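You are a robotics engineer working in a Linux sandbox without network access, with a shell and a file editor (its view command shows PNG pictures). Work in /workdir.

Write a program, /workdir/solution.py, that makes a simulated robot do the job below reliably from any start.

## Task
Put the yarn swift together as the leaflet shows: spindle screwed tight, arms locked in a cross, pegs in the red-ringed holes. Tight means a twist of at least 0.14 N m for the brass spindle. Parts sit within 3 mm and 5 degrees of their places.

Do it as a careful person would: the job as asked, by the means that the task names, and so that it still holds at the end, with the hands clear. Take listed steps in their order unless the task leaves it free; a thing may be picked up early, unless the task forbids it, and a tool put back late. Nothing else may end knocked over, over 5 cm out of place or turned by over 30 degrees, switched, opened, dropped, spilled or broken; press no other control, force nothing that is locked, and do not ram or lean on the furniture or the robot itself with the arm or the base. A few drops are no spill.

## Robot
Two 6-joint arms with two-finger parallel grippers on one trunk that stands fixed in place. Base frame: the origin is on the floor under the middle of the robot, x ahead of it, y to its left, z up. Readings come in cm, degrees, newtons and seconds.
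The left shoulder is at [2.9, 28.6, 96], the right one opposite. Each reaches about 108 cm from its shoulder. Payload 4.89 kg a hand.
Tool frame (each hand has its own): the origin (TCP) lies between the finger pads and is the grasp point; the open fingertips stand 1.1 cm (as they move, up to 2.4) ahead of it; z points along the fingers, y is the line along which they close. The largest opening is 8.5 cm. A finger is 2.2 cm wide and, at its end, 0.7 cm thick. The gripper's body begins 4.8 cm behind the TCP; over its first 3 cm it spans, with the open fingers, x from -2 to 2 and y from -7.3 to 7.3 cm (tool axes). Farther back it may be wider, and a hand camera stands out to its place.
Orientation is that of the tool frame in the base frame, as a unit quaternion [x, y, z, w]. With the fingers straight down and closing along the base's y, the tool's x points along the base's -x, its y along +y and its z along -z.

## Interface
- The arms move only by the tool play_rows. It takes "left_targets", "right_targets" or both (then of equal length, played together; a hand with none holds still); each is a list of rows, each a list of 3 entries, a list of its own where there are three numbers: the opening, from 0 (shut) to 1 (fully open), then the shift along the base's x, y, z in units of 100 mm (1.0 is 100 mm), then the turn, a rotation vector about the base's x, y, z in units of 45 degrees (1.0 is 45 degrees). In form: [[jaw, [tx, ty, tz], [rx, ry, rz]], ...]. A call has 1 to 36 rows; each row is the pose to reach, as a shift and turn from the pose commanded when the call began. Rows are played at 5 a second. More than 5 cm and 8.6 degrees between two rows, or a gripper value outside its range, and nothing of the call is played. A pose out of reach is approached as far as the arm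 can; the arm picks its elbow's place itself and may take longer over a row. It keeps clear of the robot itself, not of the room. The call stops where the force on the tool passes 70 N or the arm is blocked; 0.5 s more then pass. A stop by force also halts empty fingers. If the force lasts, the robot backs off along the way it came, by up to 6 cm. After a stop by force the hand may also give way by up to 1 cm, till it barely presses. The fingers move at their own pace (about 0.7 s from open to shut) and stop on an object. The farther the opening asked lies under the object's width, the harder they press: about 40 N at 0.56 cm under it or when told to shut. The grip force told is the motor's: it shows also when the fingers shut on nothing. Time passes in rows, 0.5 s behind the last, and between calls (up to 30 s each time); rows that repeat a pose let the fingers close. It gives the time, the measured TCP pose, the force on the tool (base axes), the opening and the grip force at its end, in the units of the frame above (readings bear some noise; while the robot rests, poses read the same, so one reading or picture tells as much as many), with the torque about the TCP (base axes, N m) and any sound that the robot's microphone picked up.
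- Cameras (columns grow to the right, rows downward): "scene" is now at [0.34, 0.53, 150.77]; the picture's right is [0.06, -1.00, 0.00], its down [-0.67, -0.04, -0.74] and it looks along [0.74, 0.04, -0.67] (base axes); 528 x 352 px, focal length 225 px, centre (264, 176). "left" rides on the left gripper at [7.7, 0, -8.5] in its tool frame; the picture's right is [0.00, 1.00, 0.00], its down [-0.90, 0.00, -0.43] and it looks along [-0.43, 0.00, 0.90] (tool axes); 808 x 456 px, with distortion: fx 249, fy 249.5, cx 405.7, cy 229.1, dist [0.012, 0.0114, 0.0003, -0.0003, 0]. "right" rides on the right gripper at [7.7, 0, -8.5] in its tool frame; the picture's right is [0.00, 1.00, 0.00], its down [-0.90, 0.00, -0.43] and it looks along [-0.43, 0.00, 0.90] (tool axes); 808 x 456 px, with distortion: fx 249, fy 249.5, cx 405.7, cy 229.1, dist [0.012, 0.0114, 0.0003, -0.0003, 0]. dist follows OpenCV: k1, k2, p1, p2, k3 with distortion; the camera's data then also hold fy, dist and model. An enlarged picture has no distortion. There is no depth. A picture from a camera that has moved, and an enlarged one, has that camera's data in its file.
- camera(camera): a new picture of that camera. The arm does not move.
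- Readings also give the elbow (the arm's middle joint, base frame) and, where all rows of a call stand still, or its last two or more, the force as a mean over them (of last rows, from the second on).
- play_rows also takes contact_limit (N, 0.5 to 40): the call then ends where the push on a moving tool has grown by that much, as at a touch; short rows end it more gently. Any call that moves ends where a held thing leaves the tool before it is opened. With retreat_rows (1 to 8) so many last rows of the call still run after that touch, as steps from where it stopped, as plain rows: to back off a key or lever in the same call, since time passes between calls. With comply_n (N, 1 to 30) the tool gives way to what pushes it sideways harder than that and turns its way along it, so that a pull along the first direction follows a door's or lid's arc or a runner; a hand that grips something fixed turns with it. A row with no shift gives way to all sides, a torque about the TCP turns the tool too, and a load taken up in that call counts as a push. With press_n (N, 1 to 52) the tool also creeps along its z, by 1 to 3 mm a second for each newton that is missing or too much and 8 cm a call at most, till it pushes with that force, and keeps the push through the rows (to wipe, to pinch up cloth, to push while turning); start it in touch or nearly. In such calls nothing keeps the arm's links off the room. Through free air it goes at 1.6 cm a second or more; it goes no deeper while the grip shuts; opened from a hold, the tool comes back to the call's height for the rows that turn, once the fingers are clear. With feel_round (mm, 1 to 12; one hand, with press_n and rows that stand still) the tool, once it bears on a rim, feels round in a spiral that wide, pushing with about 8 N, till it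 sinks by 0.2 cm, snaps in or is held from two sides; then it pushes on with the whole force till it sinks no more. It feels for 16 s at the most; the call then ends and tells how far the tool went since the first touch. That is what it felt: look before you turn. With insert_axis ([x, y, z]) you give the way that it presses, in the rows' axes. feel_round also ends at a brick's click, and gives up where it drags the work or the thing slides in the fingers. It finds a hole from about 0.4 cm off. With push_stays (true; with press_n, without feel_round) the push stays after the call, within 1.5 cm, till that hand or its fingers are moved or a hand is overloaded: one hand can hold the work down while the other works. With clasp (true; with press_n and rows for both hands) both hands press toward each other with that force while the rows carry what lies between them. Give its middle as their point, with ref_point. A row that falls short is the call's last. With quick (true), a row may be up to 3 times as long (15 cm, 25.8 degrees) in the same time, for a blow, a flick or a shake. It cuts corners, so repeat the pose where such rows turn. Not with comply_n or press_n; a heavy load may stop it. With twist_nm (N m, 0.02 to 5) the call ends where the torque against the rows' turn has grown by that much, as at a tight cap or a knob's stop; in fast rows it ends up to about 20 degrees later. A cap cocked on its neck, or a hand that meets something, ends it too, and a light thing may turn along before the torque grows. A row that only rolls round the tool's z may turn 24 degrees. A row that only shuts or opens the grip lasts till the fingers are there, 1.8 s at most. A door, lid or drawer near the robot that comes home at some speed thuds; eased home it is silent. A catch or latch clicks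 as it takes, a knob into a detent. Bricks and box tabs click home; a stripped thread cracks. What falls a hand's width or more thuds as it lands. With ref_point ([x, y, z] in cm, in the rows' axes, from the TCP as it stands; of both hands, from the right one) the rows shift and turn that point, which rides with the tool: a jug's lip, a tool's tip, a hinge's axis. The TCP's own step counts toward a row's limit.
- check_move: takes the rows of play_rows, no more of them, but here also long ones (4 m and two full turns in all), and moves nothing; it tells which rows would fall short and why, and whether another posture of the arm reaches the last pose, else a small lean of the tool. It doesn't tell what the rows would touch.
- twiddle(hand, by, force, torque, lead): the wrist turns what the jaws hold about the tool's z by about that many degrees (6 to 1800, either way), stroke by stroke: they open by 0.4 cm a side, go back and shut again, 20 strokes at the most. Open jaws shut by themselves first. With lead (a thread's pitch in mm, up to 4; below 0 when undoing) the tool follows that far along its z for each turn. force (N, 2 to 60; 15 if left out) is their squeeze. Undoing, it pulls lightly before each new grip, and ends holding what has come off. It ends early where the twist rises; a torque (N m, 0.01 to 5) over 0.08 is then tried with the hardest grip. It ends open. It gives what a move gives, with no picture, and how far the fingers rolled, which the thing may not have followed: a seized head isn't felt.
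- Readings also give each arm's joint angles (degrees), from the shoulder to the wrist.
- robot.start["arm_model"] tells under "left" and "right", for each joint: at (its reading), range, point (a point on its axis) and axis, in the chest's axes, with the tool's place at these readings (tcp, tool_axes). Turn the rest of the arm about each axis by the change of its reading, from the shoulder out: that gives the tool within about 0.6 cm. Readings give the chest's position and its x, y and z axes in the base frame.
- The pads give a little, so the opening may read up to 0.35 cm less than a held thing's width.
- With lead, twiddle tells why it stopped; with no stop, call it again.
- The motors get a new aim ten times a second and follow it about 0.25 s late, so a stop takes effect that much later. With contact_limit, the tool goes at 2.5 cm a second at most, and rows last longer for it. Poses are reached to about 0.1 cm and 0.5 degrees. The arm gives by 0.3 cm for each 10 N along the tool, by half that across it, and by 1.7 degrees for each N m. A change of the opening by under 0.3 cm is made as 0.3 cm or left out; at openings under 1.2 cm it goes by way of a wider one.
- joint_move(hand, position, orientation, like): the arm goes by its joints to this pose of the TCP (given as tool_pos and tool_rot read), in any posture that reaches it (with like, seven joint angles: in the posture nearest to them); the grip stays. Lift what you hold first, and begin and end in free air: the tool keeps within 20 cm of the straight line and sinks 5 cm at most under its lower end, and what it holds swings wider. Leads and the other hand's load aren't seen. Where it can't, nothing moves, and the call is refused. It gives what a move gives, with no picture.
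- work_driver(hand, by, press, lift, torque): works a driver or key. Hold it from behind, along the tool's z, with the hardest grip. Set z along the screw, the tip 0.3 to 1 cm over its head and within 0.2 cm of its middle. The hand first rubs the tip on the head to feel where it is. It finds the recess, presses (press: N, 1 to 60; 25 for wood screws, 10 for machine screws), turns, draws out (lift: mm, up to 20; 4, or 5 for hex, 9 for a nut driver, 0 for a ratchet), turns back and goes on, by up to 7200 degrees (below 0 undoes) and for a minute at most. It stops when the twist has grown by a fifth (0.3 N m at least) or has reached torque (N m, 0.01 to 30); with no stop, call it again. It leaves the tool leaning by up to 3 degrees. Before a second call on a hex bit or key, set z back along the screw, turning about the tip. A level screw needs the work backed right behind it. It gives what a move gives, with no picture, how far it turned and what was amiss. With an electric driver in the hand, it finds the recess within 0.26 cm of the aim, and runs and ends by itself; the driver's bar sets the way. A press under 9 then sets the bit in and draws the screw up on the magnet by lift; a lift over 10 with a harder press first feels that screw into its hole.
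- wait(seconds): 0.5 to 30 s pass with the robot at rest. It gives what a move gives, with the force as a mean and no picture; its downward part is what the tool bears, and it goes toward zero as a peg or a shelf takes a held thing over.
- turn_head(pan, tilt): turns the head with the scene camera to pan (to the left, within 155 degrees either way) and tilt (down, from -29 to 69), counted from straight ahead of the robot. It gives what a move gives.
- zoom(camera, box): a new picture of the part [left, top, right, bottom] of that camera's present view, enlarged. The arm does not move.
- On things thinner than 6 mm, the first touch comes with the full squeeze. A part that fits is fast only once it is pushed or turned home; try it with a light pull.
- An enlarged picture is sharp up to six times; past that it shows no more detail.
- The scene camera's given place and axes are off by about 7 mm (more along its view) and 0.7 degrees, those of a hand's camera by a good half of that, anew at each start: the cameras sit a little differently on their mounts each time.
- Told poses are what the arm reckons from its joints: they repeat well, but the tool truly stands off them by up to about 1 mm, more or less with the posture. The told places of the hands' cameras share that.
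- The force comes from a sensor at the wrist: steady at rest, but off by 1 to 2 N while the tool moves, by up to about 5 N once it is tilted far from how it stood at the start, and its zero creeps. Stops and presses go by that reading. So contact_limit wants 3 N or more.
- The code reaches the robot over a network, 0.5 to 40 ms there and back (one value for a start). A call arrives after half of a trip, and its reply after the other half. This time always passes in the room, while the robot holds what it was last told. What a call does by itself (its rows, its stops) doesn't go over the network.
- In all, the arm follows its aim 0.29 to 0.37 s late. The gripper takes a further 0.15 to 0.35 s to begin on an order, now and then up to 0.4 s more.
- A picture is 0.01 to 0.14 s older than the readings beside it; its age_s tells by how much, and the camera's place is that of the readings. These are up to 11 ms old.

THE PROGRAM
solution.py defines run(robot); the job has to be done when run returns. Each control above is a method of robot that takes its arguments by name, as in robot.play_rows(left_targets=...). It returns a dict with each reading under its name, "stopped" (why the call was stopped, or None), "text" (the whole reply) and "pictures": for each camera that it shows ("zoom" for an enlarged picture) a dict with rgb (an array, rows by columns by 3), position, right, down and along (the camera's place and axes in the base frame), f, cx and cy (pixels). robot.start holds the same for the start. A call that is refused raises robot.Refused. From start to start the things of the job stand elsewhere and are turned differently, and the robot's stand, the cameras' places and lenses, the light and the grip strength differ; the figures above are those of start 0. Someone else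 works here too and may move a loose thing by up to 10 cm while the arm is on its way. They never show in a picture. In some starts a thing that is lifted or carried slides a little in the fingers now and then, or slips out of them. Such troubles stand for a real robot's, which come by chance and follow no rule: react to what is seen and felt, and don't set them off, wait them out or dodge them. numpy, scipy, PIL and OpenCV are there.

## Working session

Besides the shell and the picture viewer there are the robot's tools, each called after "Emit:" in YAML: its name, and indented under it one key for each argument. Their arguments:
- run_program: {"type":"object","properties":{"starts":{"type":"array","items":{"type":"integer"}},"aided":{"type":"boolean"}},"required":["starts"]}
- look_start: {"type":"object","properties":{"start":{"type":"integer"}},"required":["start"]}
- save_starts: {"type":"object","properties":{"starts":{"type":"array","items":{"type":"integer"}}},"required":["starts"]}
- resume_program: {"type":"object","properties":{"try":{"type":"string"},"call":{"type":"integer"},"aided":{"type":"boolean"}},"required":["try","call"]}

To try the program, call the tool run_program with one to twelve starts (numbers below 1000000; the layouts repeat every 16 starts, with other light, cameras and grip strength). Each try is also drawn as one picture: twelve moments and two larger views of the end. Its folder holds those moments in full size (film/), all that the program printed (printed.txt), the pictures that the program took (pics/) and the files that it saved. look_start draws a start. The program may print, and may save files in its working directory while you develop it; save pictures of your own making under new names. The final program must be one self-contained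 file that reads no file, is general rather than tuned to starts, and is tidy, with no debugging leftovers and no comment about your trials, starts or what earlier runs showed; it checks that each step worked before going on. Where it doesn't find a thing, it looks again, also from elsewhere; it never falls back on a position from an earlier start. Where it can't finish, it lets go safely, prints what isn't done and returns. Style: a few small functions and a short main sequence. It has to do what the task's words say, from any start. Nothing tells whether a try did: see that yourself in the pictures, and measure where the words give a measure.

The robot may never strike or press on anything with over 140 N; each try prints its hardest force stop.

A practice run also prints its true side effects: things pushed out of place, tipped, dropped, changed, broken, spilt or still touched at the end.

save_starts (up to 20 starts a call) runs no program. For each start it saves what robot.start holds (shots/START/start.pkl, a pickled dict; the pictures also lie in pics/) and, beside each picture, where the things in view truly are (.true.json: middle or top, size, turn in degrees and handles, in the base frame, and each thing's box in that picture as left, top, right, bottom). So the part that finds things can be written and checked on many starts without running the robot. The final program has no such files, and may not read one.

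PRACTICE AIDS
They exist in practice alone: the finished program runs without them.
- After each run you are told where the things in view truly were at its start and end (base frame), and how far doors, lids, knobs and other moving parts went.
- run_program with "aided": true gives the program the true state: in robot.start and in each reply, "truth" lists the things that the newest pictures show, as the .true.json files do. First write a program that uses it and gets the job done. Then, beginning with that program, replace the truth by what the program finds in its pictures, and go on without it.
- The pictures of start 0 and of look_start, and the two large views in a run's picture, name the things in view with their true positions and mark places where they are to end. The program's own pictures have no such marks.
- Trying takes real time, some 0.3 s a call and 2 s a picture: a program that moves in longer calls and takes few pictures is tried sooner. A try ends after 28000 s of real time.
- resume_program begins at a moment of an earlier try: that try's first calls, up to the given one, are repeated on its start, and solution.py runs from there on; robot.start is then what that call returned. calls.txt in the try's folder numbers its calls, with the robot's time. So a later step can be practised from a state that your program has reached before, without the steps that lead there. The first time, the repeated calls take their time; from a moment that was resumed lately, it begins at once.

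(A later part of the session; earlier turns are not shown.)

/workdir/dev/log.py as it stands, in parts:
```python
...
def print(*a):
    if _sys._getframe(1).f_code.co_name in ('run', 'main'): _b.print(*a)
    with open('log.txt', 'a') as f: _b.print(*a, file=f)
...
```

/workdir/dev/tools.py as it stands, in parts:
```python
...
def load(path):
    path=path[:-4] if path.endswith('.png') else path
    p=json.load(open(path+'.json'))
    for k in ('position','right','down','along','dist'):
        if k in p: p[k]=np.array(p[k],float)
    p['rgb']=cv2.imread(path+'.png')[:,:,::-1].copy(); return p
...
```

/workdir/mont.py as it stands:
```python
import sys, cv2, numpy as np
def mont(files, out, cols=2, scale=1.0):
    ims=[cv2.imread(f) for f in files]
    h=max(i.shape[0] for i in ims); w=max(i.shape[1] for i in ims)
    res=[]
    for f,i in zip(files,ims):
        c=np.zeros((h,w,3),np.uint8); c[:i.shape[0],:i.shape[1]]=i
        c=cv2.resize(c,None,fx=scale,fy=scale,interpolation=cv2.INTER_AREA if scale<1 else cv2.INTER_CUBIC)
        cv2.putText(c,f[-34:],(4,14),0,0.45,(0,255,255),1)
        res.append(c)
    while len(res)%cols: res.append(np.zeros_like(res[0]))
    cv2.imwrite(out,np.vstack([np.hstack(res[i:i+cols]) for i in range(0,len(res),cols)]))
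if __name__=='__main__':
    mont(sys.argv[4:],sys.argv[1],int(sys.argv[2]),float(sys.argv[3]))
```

Emit:
run_program:
  starts: [124,125,126,127,128,129,130,131,132,133,134,135]

```text
start 124: the program ran to its end; ended at 1066 s after 399 calls; force stops 0; side effects: none; picture: runs/031_start124/film.png
truly, at the start (base frame, cm): bearing ring middle [77.5, -18.5, 76.3], turned -90.0 degrees; pale swift arm middle [94.6, 44.3, 76.0], turned -90.0 degrees; dark swift arm middle [92.7, -9.5, 76.0], turned -92.0 degrees; yarn peg middle [76.5, 48.0, 80.3], turned -90.0 degrees; yarn peg middle [76.5, 43.2, 80.3], turned -90.0 degrees; yarn peg middle [76.5, 38.4, 80.3], turned -90.0 degrees; yarn peg middle [76.5, 33.6, 80.3], turned -90.0 degrees; brass spindle middle [80.5, 2.2, 76.5], turned -127.0 degrees
truly, at the end (base frame, cm): bearing ring middle [81.5, 13.0, 80.1], turned -179.0 degrees; pale swift arm middle [81.5, 13.0, 81.4], turned -170.0 degrees; dark swift arm middle [81.4, 13.0, 81.4], turned -80.0 degrees; yarn peg middle [79.2, 25.3, 85.8], turned -113.0 degrees; yarn peg middle [93.8, 15.2, 85.8], turned 173.0 degrees; yarn peg middle [83.7, 0.7, 85.8], turned -175.0 degrees; yarn peg middle [69.1, 10.7, 85.8], turned -38.0 degrees; brass spindle middle [81.5, 13.0, 80.4], turned 8.0 degrees
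Trouble: the spindle has to be laid down for another grip

start 125: the program ran to its end; ended at 938 s after 363 calls; force stops 0; side effects: none; picture: runs/031_start125/film.png
truly, at the start (base frame, cm): bearing ring middle [77.5, -18.5, 76.3], turned -90.0 degrees; pale swift arm middle [89.3, 42.4, 76.0], turned -86.0 degrees; dark swift arm middle [92.7, -9.5, 76.0], turned -92.0 degrees; yarn peg middle [76.5, 48.0, 80.3], turned -90.0 degrees; yarn peg middle [76.5, 43.2, 80.3], turned -90.0 degrees; yarn peg middle [76.5, 38.4, 80.3], turned -90.0 degrees; yarn peg middle [76.5, 33.6, 80.3], turned -90.0 degrees; brass spindle middle [87.1, -8.0, 76.5], turned -140.0 degrees
truly, at the end (base frame, cm): bearing ring middle [81.5, 13.0, 80.1], turned -179.0 degrees; pale swift arm middle [81.5, 13.0, 81.4], turned -171.0 degrees; dark swift arm middle [81.5, 13.0, 81.4], turned -81.0 degrees; yarn peg middle [79.5, 25.3, 85.8], turned -161.0 degrees; yarn peg middle [69.2, 11.0, 85.8], turned -125.0 degrees; yarn peg middle [83.4, 0.6, 85.8], turned -174.0 degrees; yarn peg middle [93.8, 15.0, 85.8], turned -36.0 degrees; brass spindle middle [81.5, 13.0, 80.4], turned 40.0 degrees

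start 126: the program ran to its end; ended at 930 s after 359 calls; force stops 0; side effects: none; picture: runs/031_start126/film.png
truly, at the start (base frame, cm): bearing ring middle [77.5, -28.5, 76.3], turned -90.0 degrees; pale swift arm middle [83.3, 30.2, 76.0], turned 88.0 degrees; dark swift arm middle [92.7, -19.5, 76.0], turned -92.0 degrees; yarn peg middle [76.5, 38.0, 80.3], turned -90.0 degrees; yarn peg middle [76.5, 33.2, 80.3], turned -90.0 degrees; yarn peg middle [76.5, 28.4, 80.3], turned -90.0 degrees; yarn peg middle [76.5, 23.6, 80.3], turned -90.0 degrees; brass spindle middle [78.8, -8.1, 76.5], turned 60.0 degrees; swift foot middle [81.5, 3.0, 76.6], turned -90.0 degrees; yarn swift project board middle [81.5, 3.0, 75.4], turned -90.0 degrees
truly, at the end (base frame, cm): bearing ring middle [81.5, 3.0, 80.1], turned -74.0 degrees; pale swift arm middle [81.5, 3.0, 81.4], turned -90.0 degrees; dark swift arm middle [81.5, 2.9, 81.4], turned -180.0 degrees; yarn peg middle [81.6, -9.6, 85.8], turned -121.0 degrees; yarn peg middle [94.0, 3.0, 85.8], turned 163.0 degrees; yarn peg middle [69.0, 2.9, 85.8], turned -107.0 degrees; yarn peg middle [81.5, 15.4, 85.8], turned -33.0 degrees; brass spindle middle [81.5, 3.0, 80.4], turned 34.0 degrees

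start 127: the program ran to its end; ended at 902 s after 357 calls; force stops 0; side effects: none; picture: runs/031_start127/film.png
truly, at the start (base frame, cm): bearing ring middle [77.5, -28.5, 76.3], turned -90.0 degrees; pale swift arm middle [90.3, 34.1, 76.0], turned -64.0 degrees; dark swift arm middle [87.4, -26.6, 76.0], turned -87.0 degrees; yarn peg middle [76.5, 38.0, 80.3], turned -90.0 degrees; yarn peg middle [76.5, 33.2, 80.3], turned -90.0 degrees; yarn peg middle [76.5, 28.4, 80.3], turned -90.0 degrees; yarn peg middle [76.5, 23.6, 80.3], turned -90.0 degrees; brass spindle middle [73.9, -21.8, 76.5], turned 11.0 degrees
truly, at the end (base frame, cm): bearing ring middle [81.5, 3.0, 80.1], turned -75.0 degrees; pale swift arm middle [81.5, 3.0, 81.4], turned 20.0 degrees; dark swift arm middle [81.5, 3.0, 81.4], turned -70.0 degrees; yarn peg middle [93.2, 7.3, 85.8], turned -126.0 degrees; yarn peg middle [85.8, -8.7, 85.8], turned 168.0 degrees; yarn peg middle [69.7, -1.3, 85.8], turned -177.0 degrees; yarn peg middle [77.1, 14.8, 85.8], turned -27.0 degrees; brass spindle middle [81.5, 3.0, 80.4], turned 44.0 degrees

start 128: the program ran to its end; ended at 928 s after 363 calls; force stops 0; side effects: none; picture: runs/031_start128/film.png
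truly, at the start (base frame, cm): bearing ring middle [77.5, -28.5, 76.3], turned -90.0 degrees; pale swift arm middle [96.9, 12.9, 76.0], turned -85.0 degrees; dark swift arm middle [94.5, -27.2, 76.0], turned 77.0 degrees; yarn peg middle [76.5, 38.0, 80.3], turned -90.0 degrees; yarn peg middle [76.5, 33.2, 80.3], turned -90.0 degrees; yarn peg middle [76.5, 28.4, 80.3], turned -90.0 degrees; yarn peg middle [76.5, 23.6, 80.3], turned -90.0 degrees; brass spindle middle [83.4, -23.3, 76.5], turned -53.0 degrees; swift foot middle [81.5, 3.0, 76.6], turned -90.0 degrees; yarn swift project board middle [81.5, 3.0, 75.4], turned -90.0 degrees
truly, at the end (base frame, cm): bearing ring middle [81.5, 3.0, 80.1], turned -102.0 degrees; pale swift arm middle [81.5, 3.0, 81.4], turned -151.0 degrees; dark swift arm middle [81.5, 3.0, 81.4], turned 119.0 degrees; yarn peg middle [70.6, -3.1, 85.8], turned 175.0 degrees; yarn peg middle [75.4, 13.9, 85.8], turned -110.0 degrees; yarn peg middle [92.4, 9.1, 85.8], turned -170.0 degrees; yarn peg middle [87.6, -7.9, 85.8], turned -136.0 degrees; brass spindle middle [81.5, 3.0, 80.4], turned 40.0 degrees

start 129: the program ran to its end; ended at 936 s after 359 calls; force stops 0; side effects: none; picture: runs/031_start129/film.png
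truly, at the start (base frame, cm): bearing ring middle [77.5, -38.5, 76.3], turned -90.0 degrees; pale swift arm middle [92.7, 15.5, 76.0], turned -88.0 degrees; dark swift arm middle [89.9, -34.4, 76.0], turned 90.0 degrees; yarn peg middle [76.5, 28.0, 80.3], turned -90.0 degrees; yarn peg middle [76.5, 23.2, 80.3], turned -90.0 degrees; yarn peg middle [76.5, 18.4, 80.3], turned -90.0 degrees; yarn peg middle [76.5, 13.6, 80.3], turned -90.0 degrees; brass spindle middle [73.6, -19.1, 76.5], turned 28.0 degrees; swift foot middle [81.5, -7.0, 76.6], turned -90.0 degrees; yarn swift project board middle [81.5, -7.0, 75.4], turned -90.0 degrees
truly, at the end (base frame, cm): bearing ring middle [81.5, -7.0, 80.1], turned -91.0 degrees; pale swift arm middle [81.5, -7.0, 81.4], turned -90.0 degrees; dark swift arm middle [81.5, -7.0, 81.4], turned -180.0 degrees; yarn peg middle [81.4, -19.5, 85.8], turned -49.0 degrees; yarn peg middle [69.0, -7.1, 85.8], turned -121.0 degrees; yarn peg middle [81.6, 5.5, 85.8], turned -31.0 degrees; yarn peg middle [94.0, -6.9, 85.8], turned -139.0 degrees; brass spindle middle [81.5, -7.0, 80.4], turned 34.0 degrees

start 130: the program ran to its end; ended at 1092 s after 422 calls; force stops 0; side effects: none; picture: runs/031_start130/film.png
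truly, at the start (base frame, cm): bearing ring middle [77.5, -23.5, 76.3], turned -90.0 degrees; pale swift arm middle [92.7, 30.5, 76.0], turned -88.0 degrees; dark swift arm middle [92.7, -14.5, 76.0], turned -92.0 degrees; yarn peg middle [76.5, 43.0, 80.3], turned -90.0 degrees; yarn peg middle [76.5, 38.2, 80.3], turned -90.0 degrees; yarn peg middle [76.5, 33.4, 80.3], turned -90.0 degrees; yarn peg middle [76.5, 28.6, 80.3], turned -90.0 degrees; brass spindle middle [78.6, -18.2, 76.7], turned -114.0 degrees
truly, at the end (base frame, cm): bearing ring middle [81.5, 7.9, 80.1], turned -60.0 degrees; pale swift arm middle [81.6, 8.0, 81.4], turned -161.0 degrees; dark swift arm middle [81.5, 8.0, 81.4], turned -70.0 degrees; yarn peg middle [69.8, 3.8, 85.8], turned -128.0 degrees; yarn peg middle [77.3, 19.7, 85.8], turned -163.0 degrees; yarn peg middle [85.8, -3.8, 85.8], turned 169.0 degrees; yarn peg middle [93.4, 12.2, 85.8], turned -163.0 degrees; brass spindle middle [81.5, 8.0, 80.4], turned 132.0 degrees
Trouble: the spindle has to be laid down for another grip
Trouble: the spindle is no longer where it was

start 131: the program ran to its end; ended at 1022 s after 391 calls; force stops 0; side effects: none; picture: runs/031_start131/film.png
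truly, at the start (base frame, cm): bearing ring middle [77.5, -33.5, 76.3], turned -90.0 degrees; pale swift arm middle [97.4, 28.6, 76.0], turned -173.0 degrees; dark swift arm middle [91.1, -29.5, 76.0], turned 78.0 degrees; yarn peg middle [76.5, 33.0, 80.3], turned -90.0 degrees; yarn peg middle [76.5, 28.2, 80.3], turned -90.0 degrees; yarn peg middle [76.5, 23.4, 80.3], turned -90.0 degrees; yarn peg middle [76.5, 18.6, 80.3], turned -90.0 degrees; brass spindle middle [80.6, -16.7, 76.5], turned -37.0 degrees
truly, at the end (base frame, cm): bearing ring middle [81.6, -2.0, 80.1], turned -79.0 degrees; pale swift arm middle [81.5, -2.0, 81.4], turned -171.0 degrees; dark swift arm middle [81.5, -2.0, 81.4], turned 99.0 degrees; yarn peg middle [83.4, -14.3, 85.8], turned -51.0 degrees; yarn peg middle [79.6, 10.4, 85.8], turned -40.0 degrees; yarn peg middle [69.2, -3.9, 85.8], turned -113.0 degrees; yarn peg middle [93.8, 0.0, 85.8], turned -142.0 degrees; brass spindle middle [81.5, -2.0, 80.4], turned 14.0 degrees
Trouble: the spindle slipped out

start 132: the program ran to its end; ended at 1087 s after 421 calls; force stops 0; side effects: none; picture: runs/031_start132/film.png
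truly, at the start (base frame, cm): bearing ring middle [77.5, -23.5, 76.3], turned -90.0 degrees; pale swift arm middle [90.5, 40.4, 76.0], turned 112.0 degrees; dark swift arm middle [92.7, -14.5, 76.0], turned -92.0 degrees; yarn peg middle [76.5, 43.0, 80.3], turned -90.0 degrees; yarn peg middle [76.5, 38.2, 80.3], turned -90.0 degrees; yarn peg middle [76.5, 33.4, 80.3], turned -90.0 degrees; yarn peg middle [76.5, 28.6, 80.3], turned -90.0 degrees; brass spindle middle [81.8, -15.4, 76.5], turned -124.0 degrees; swift foot middle [81.5, 8.0, 76.6], turned -90.0 degrees; yarn swift project board middle [81.5, 8.0, 75.4], turned -90.0 degrees
truly, at the end (base frame, cm): bearing ring middle [81.5, 8.1, 80.1], turned -45.0 degrees; pale swift arm middle [81.5, 8.0, 81.4], turned -159.0 degrees; dark swift arm middle [81.5, 8.0, 81.4], turned -68.0 degrees; yarn peg middle [77.0, 19.6, 85.8], turned -115.0 degrees; yarn peg middle [69.8, 3.5, 85.8], turned 172.0 degrees; yarn peg middle [93.2, 12.5, 85.8], turned -174.0 degrees; yarn peg middle [86.2, -3.6, 85.8], turned -173.0 degrees; brass spindle middle [81.5, 8.0, 80.4], turned 40.0 degrees
Trouble: the spindle is no longer where it was

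start 133: the program ran to its end; ended at 926 s after 356 calls; force stops 0; side effects: none; picture: runs/031_start133/film.png
truly, at the start (base frame, cm): bearing ring middle [77.5, -28.5, 76.3], turned -90.0 degrees; pale swift arm middle [90.4, 30.9, 76.0], turned 101.0 degrees; dark swift arm middle [92.7, -19.5, 76.0], turned -92.0 degrees; yarn peg middle [76.5, 38.0, 80.3], turned -90.0 degrees; yarn peg middle [76.5, 33.2, 80.3], turned -90.0 degrees; yarn peg middle [76.5, 28.4, 80.3], turned -90.0 degrees; yarn peg middle [76.5, 23.6, 80.3], turned -90.0 degrees; brass spindle middle [85.3, -25.0, 76.5], turned 48.0 degrees; swift foot middle [81.5, 3.0, 76.6], turned -90.0 degrees; yarn swift project board middle [81.5, 3.0, 75.4], turned -90.0 degrees
truly, at the end (base frame, cm): bearing ring middle [81.5, 3.0, 80.1], turned -72.0 degrees; pale swift arm middle [81.5, 3.0, 81.4], turned -161.0 degrees; dark swift arm middle [81.5, 3.0, 81.4], turned -71.0 degrees; yarn peg middle [69.7, -1.2, 85.8], turned -118.0 degrees; yarn peg middle [93.3, 7.1, 85.8], turned 168.0 degrees; yarn peg middle [77.3, 14.8, 85.8], turned -98.0 degrees; yarn peg middle [85.6, -8.8, 85.8], turned -145.0 degrees; brass spindle middle [81.5, 3.0, 80.4], turned 45.0 degrees

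start 134: the program ran to its end; ended at 986 s after 388 calls; force stops 0; side effects: none; picture: runs/031_start134/film.png
truly, at the start (base frame, cm): bearing ring middle [77.5, -33.5, 76.3], turned -90.0 degrees; pale swift arm middle [86.2, 33.5, 76.0], turned 94.0 degrees; dark swift arm middle [92.7, -24.5, 76.0], turned -92.0 degrees; yarn peg middle [76.5, 33.0, 80.3], turned -90.0 degrees; yarn peg middle [76.5, 28.2, 80.3], turned -90.0 degrees; yarn peg middle [76.5, 23.4, 80.3], turned -90.0 degrees; yarn peg middle [76.5, 18.6, 80.3], turned -90.0 degrees; brass spindle middle [72.3, -28.2, 76.5], turned 52.0 degrees; swift foot middle [81.5, -2.0, 76.6], turned -90.0 degrees; yarn swift project board middle [81.5, -2.0, 75.4], turned -90.0 degrees
truly, at the end (base frame, cm): pale swift arm middle [81.5, -2.0, 81.4], turned 40.0 degrees; dark swift arm middle [81.5, -2.0, 81.4], turned -50.0 degrees; yarn peg middle [91.0, 6.1, 85.8], turned -51.0 degrees; yarn peg middle [72.0, -10.1, 85.8], turned 172.0 degrees; yarn peg middle [73.6, 7.6, 85.8], turned -113.0 degrees; yarn peg middle [89.5, -11.6, 85.8], turned -145.0 degrees; brass spindle middle [81.5, -2.0, 80.4], turned 47.0 degrees

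start 135: the program ran to its end; ended at 930 s after 361 calls; force stops 0; side effects: none; picture: runs/031_start135/film.png
truly, at the start (base frame, cm): bearing ring middle [77.5, -23.5, 76.3], turned -90.0 degrees; pale swift arm middle [85.2, 40.2, 76.0], turned 82.0 degrees; dark swift arm middle [93.7, -19.3, 76.0], turned 95.0 degrees; yarn peg middle [76.5, 43.0, 80.3], turned -90.0 degrees; yarn peg middle [76.5, 38.2, 80.3], turned -90.0 degrees; yarn peg middle [76.5, 33.4, 80.3], turned -90.0 degrees; yarn peg middle [76.5, 28.6, 80.3], turned -90.0 degrees; brass spindle middle [75.4, -6.3, 76.5], turned 78.0 degrees; swift foot middle [81.5, 8.0, 76.6], turned -90.0 degrees; yarn swift project board middle [81.5, 8.0, 75.4], turned -90.0 degrees
truly, at the end (base frame, cm): bearing ring middle [81.5, 7.9, 80.1], turned -56.0 degrees; pale swift arm middle [81.5, 8.0, 81.4], turned 20.0 degrees; dark swift arm middle [81.5, 8.0, 81.4], turned 110.0 degrees; yarn peg middle [69.8, 3.7, 85.8], turned -129.0 degrees; yarn peg middle [77.3, 19.8, 85.8], turned -173.0 degrees; yarn peg middle [85.7, -3.8, 85.8], turned -173.0 degrees; yarn peg middle [93.3, 12.3, 85.8], turned -168.0 degrees; brass spindle middle [81.5, 8.0, 80.4], turned 42.0 degrees
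```

```bash
cd /workdir && for s in 124 125 126 127 128 129 130 131 132 133 134 135; do cmp -s solution.py runs/031_start$s/solution.py && echo -n "$s same: " || echo -n "$s DIFFERS: "; tr '\n' '|' < runs/031_start$s/printed.txt; echo; done
python3 - <<'E'
import glob, cv2, numpy as np
ims=[]
for s in range(124,136):
    f=cv2.imread(f'runs/031_start{s}/film.png')
    c=cv2.resize(f[700:900,200:480],None,fx=1.5,fy=1.5,interpolation=cv2.INTER_CUBIC)
    cv2.putText(c,str(s),(4,20),0,0.7,(255,255,255),2); ims.append(c)
cv2.imwrite('/tmp/end031.png',np.vstack([np.hstack(ims[i:i+4]) for i in (0,4,8)]))
import json
fs=sorted(glob.glob('runs/031_start134/pics/*_zoom.json'), key=lambda f:int(f.split('/')[-1].split('_')[0]))
z=[l.split() for l in open('runs/031_start134/calls.txt') if l.split()[-1]=='zoom']
for c,f in zip(z,fs):
    d=json.load(open(f))
    if 280<float(c[1])<560 and d['position'][2]<104: print(c[0],c[1],f.split('/')[-1],d['position'],d['f'])
E
grep -nE "open\(|pickle|truth|imwrite|import os" solution.py
```

```text
124 same: Trouble: the spindle has to be laid down for another grip|
125 same: 
126 same: 
127 same: 
128 same: 
129 same: 
130 same: Trouble: the spindle has to be laid down for another grip|Trouble: the spindle is no longer where it was|
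131 same: Trouble: the spindle slipped out|
132 same: Trouble: the spindle is no longer where it was|
133 same: 
134 same: 
135 same: 
100 280.7 123_zoom.json [70.66, -9.59, 100.5] 1458.4
112 439.0 138_zoom.json [68.21, -2.67, 100.15] 1456.9
114 440.9 140_zoom.json [70.59, -9.43, 99.98] 1450.6
116 444.3 142_zoom.json [65.04, -29.03, 93.61] 1494.2
118 446.2 144_zoom.json [64.62, -36.07, 93.5] 1494.2
121 450.3 147_zoom.json [69.7, -33.54, 91.99] 1418.0
127 460.2 154_zoom.json [69.7, -33.61, 89.59] 1007.3
131 470.2 158_zoom.json [73.7, -7.62, 95.63] 1013.3
132 470.6 159_zoom.json [73.7, -7.62, 95.64] 1249.0
136 479.3 164_zoom.json [73.77, -1.84, 90.91] 1012.9
143 489.7 171_zoom.json [68.17, -2.56, 97.02] 1496.6
145 491.5 173_zoom.json [70.68, -9.49, 97.02] 1494.2
150 508.6 179_zoom.json [73.18, 36.37, 94.33] 438.1
154 513.7 183_zoom.json [73.66, 29.19, 96.25] 469.6
159 527.3 188_zoom.json [86.32, 30.22, 91.1] 350.5
165 537.7 195_zoom.json [86.33, 30.31, 88.48] 350.5
170 552.4 200_zoom.json [75.36, 0.21, 95.48] 350.6
171 553.6 201_zoom.json [75.37, 0.21, 95.44] 1261.2
```

View /tmp/end031.png

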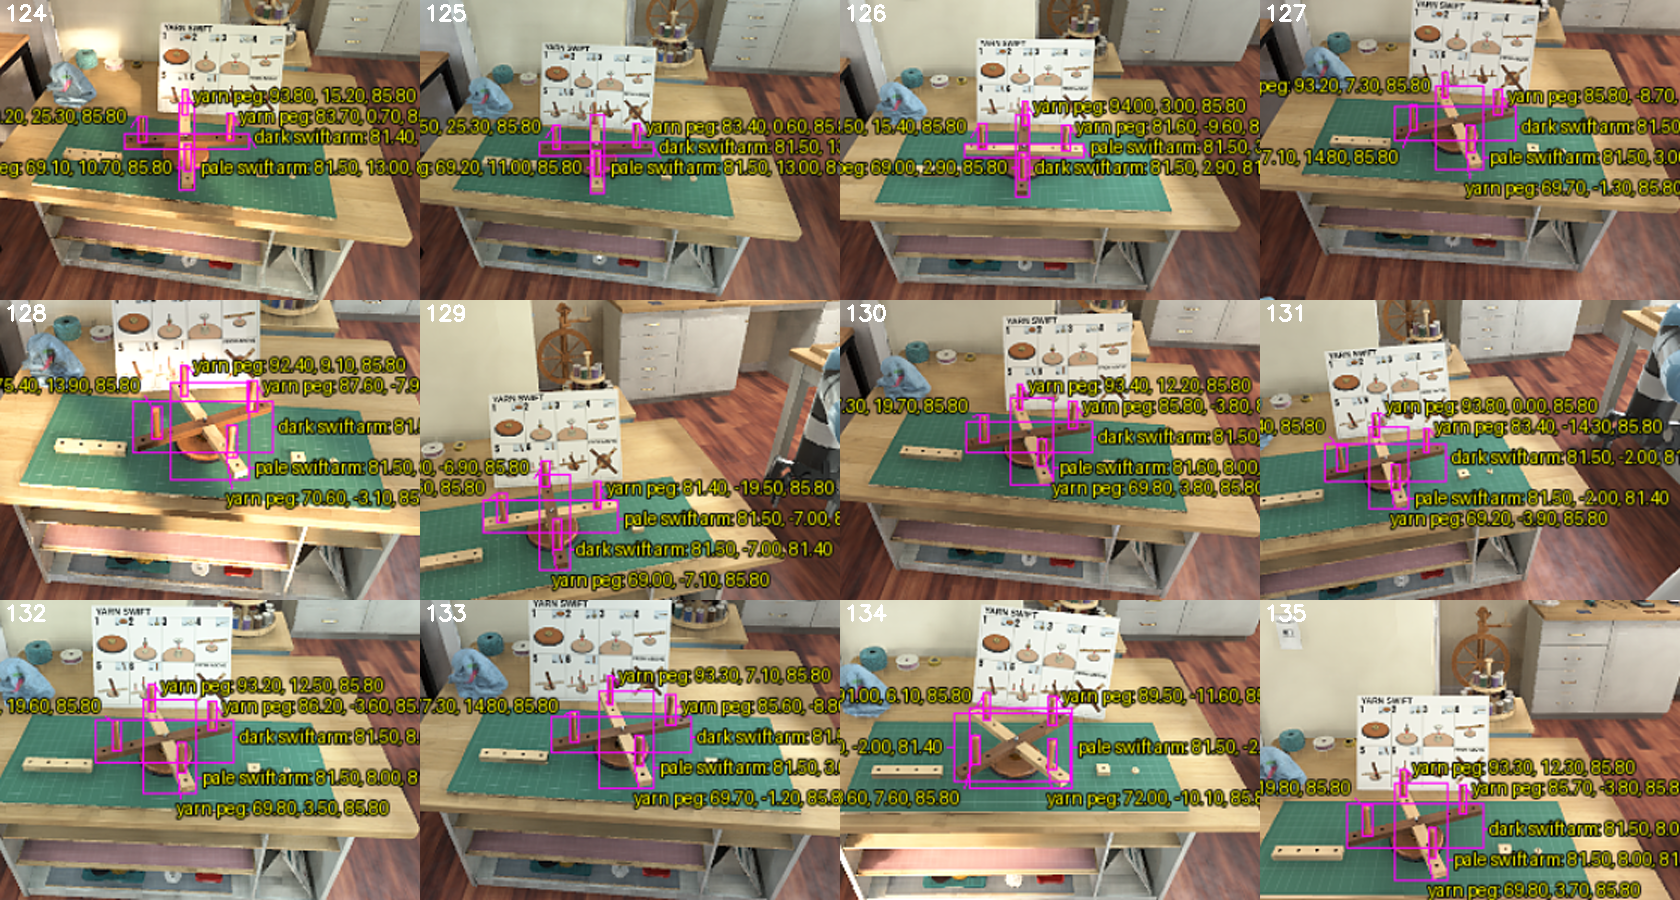

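```bash
cd /workdir && P=runs/031_start134/pics; python3 mont.py /tmp/m134.png 2 0.6 $P/173_zoom.png $P/201_zoom.png
```

```text
(no output)
```

View /tmp/m134.png

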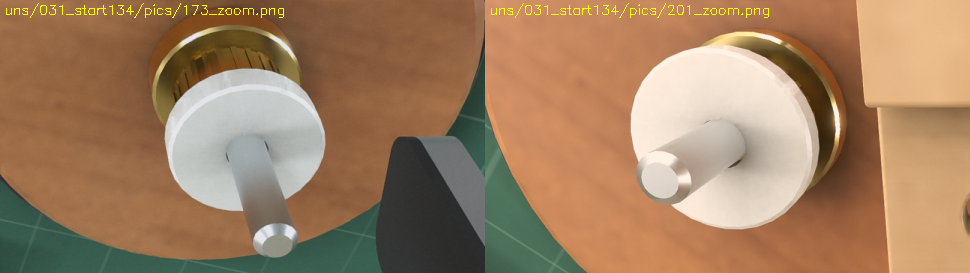

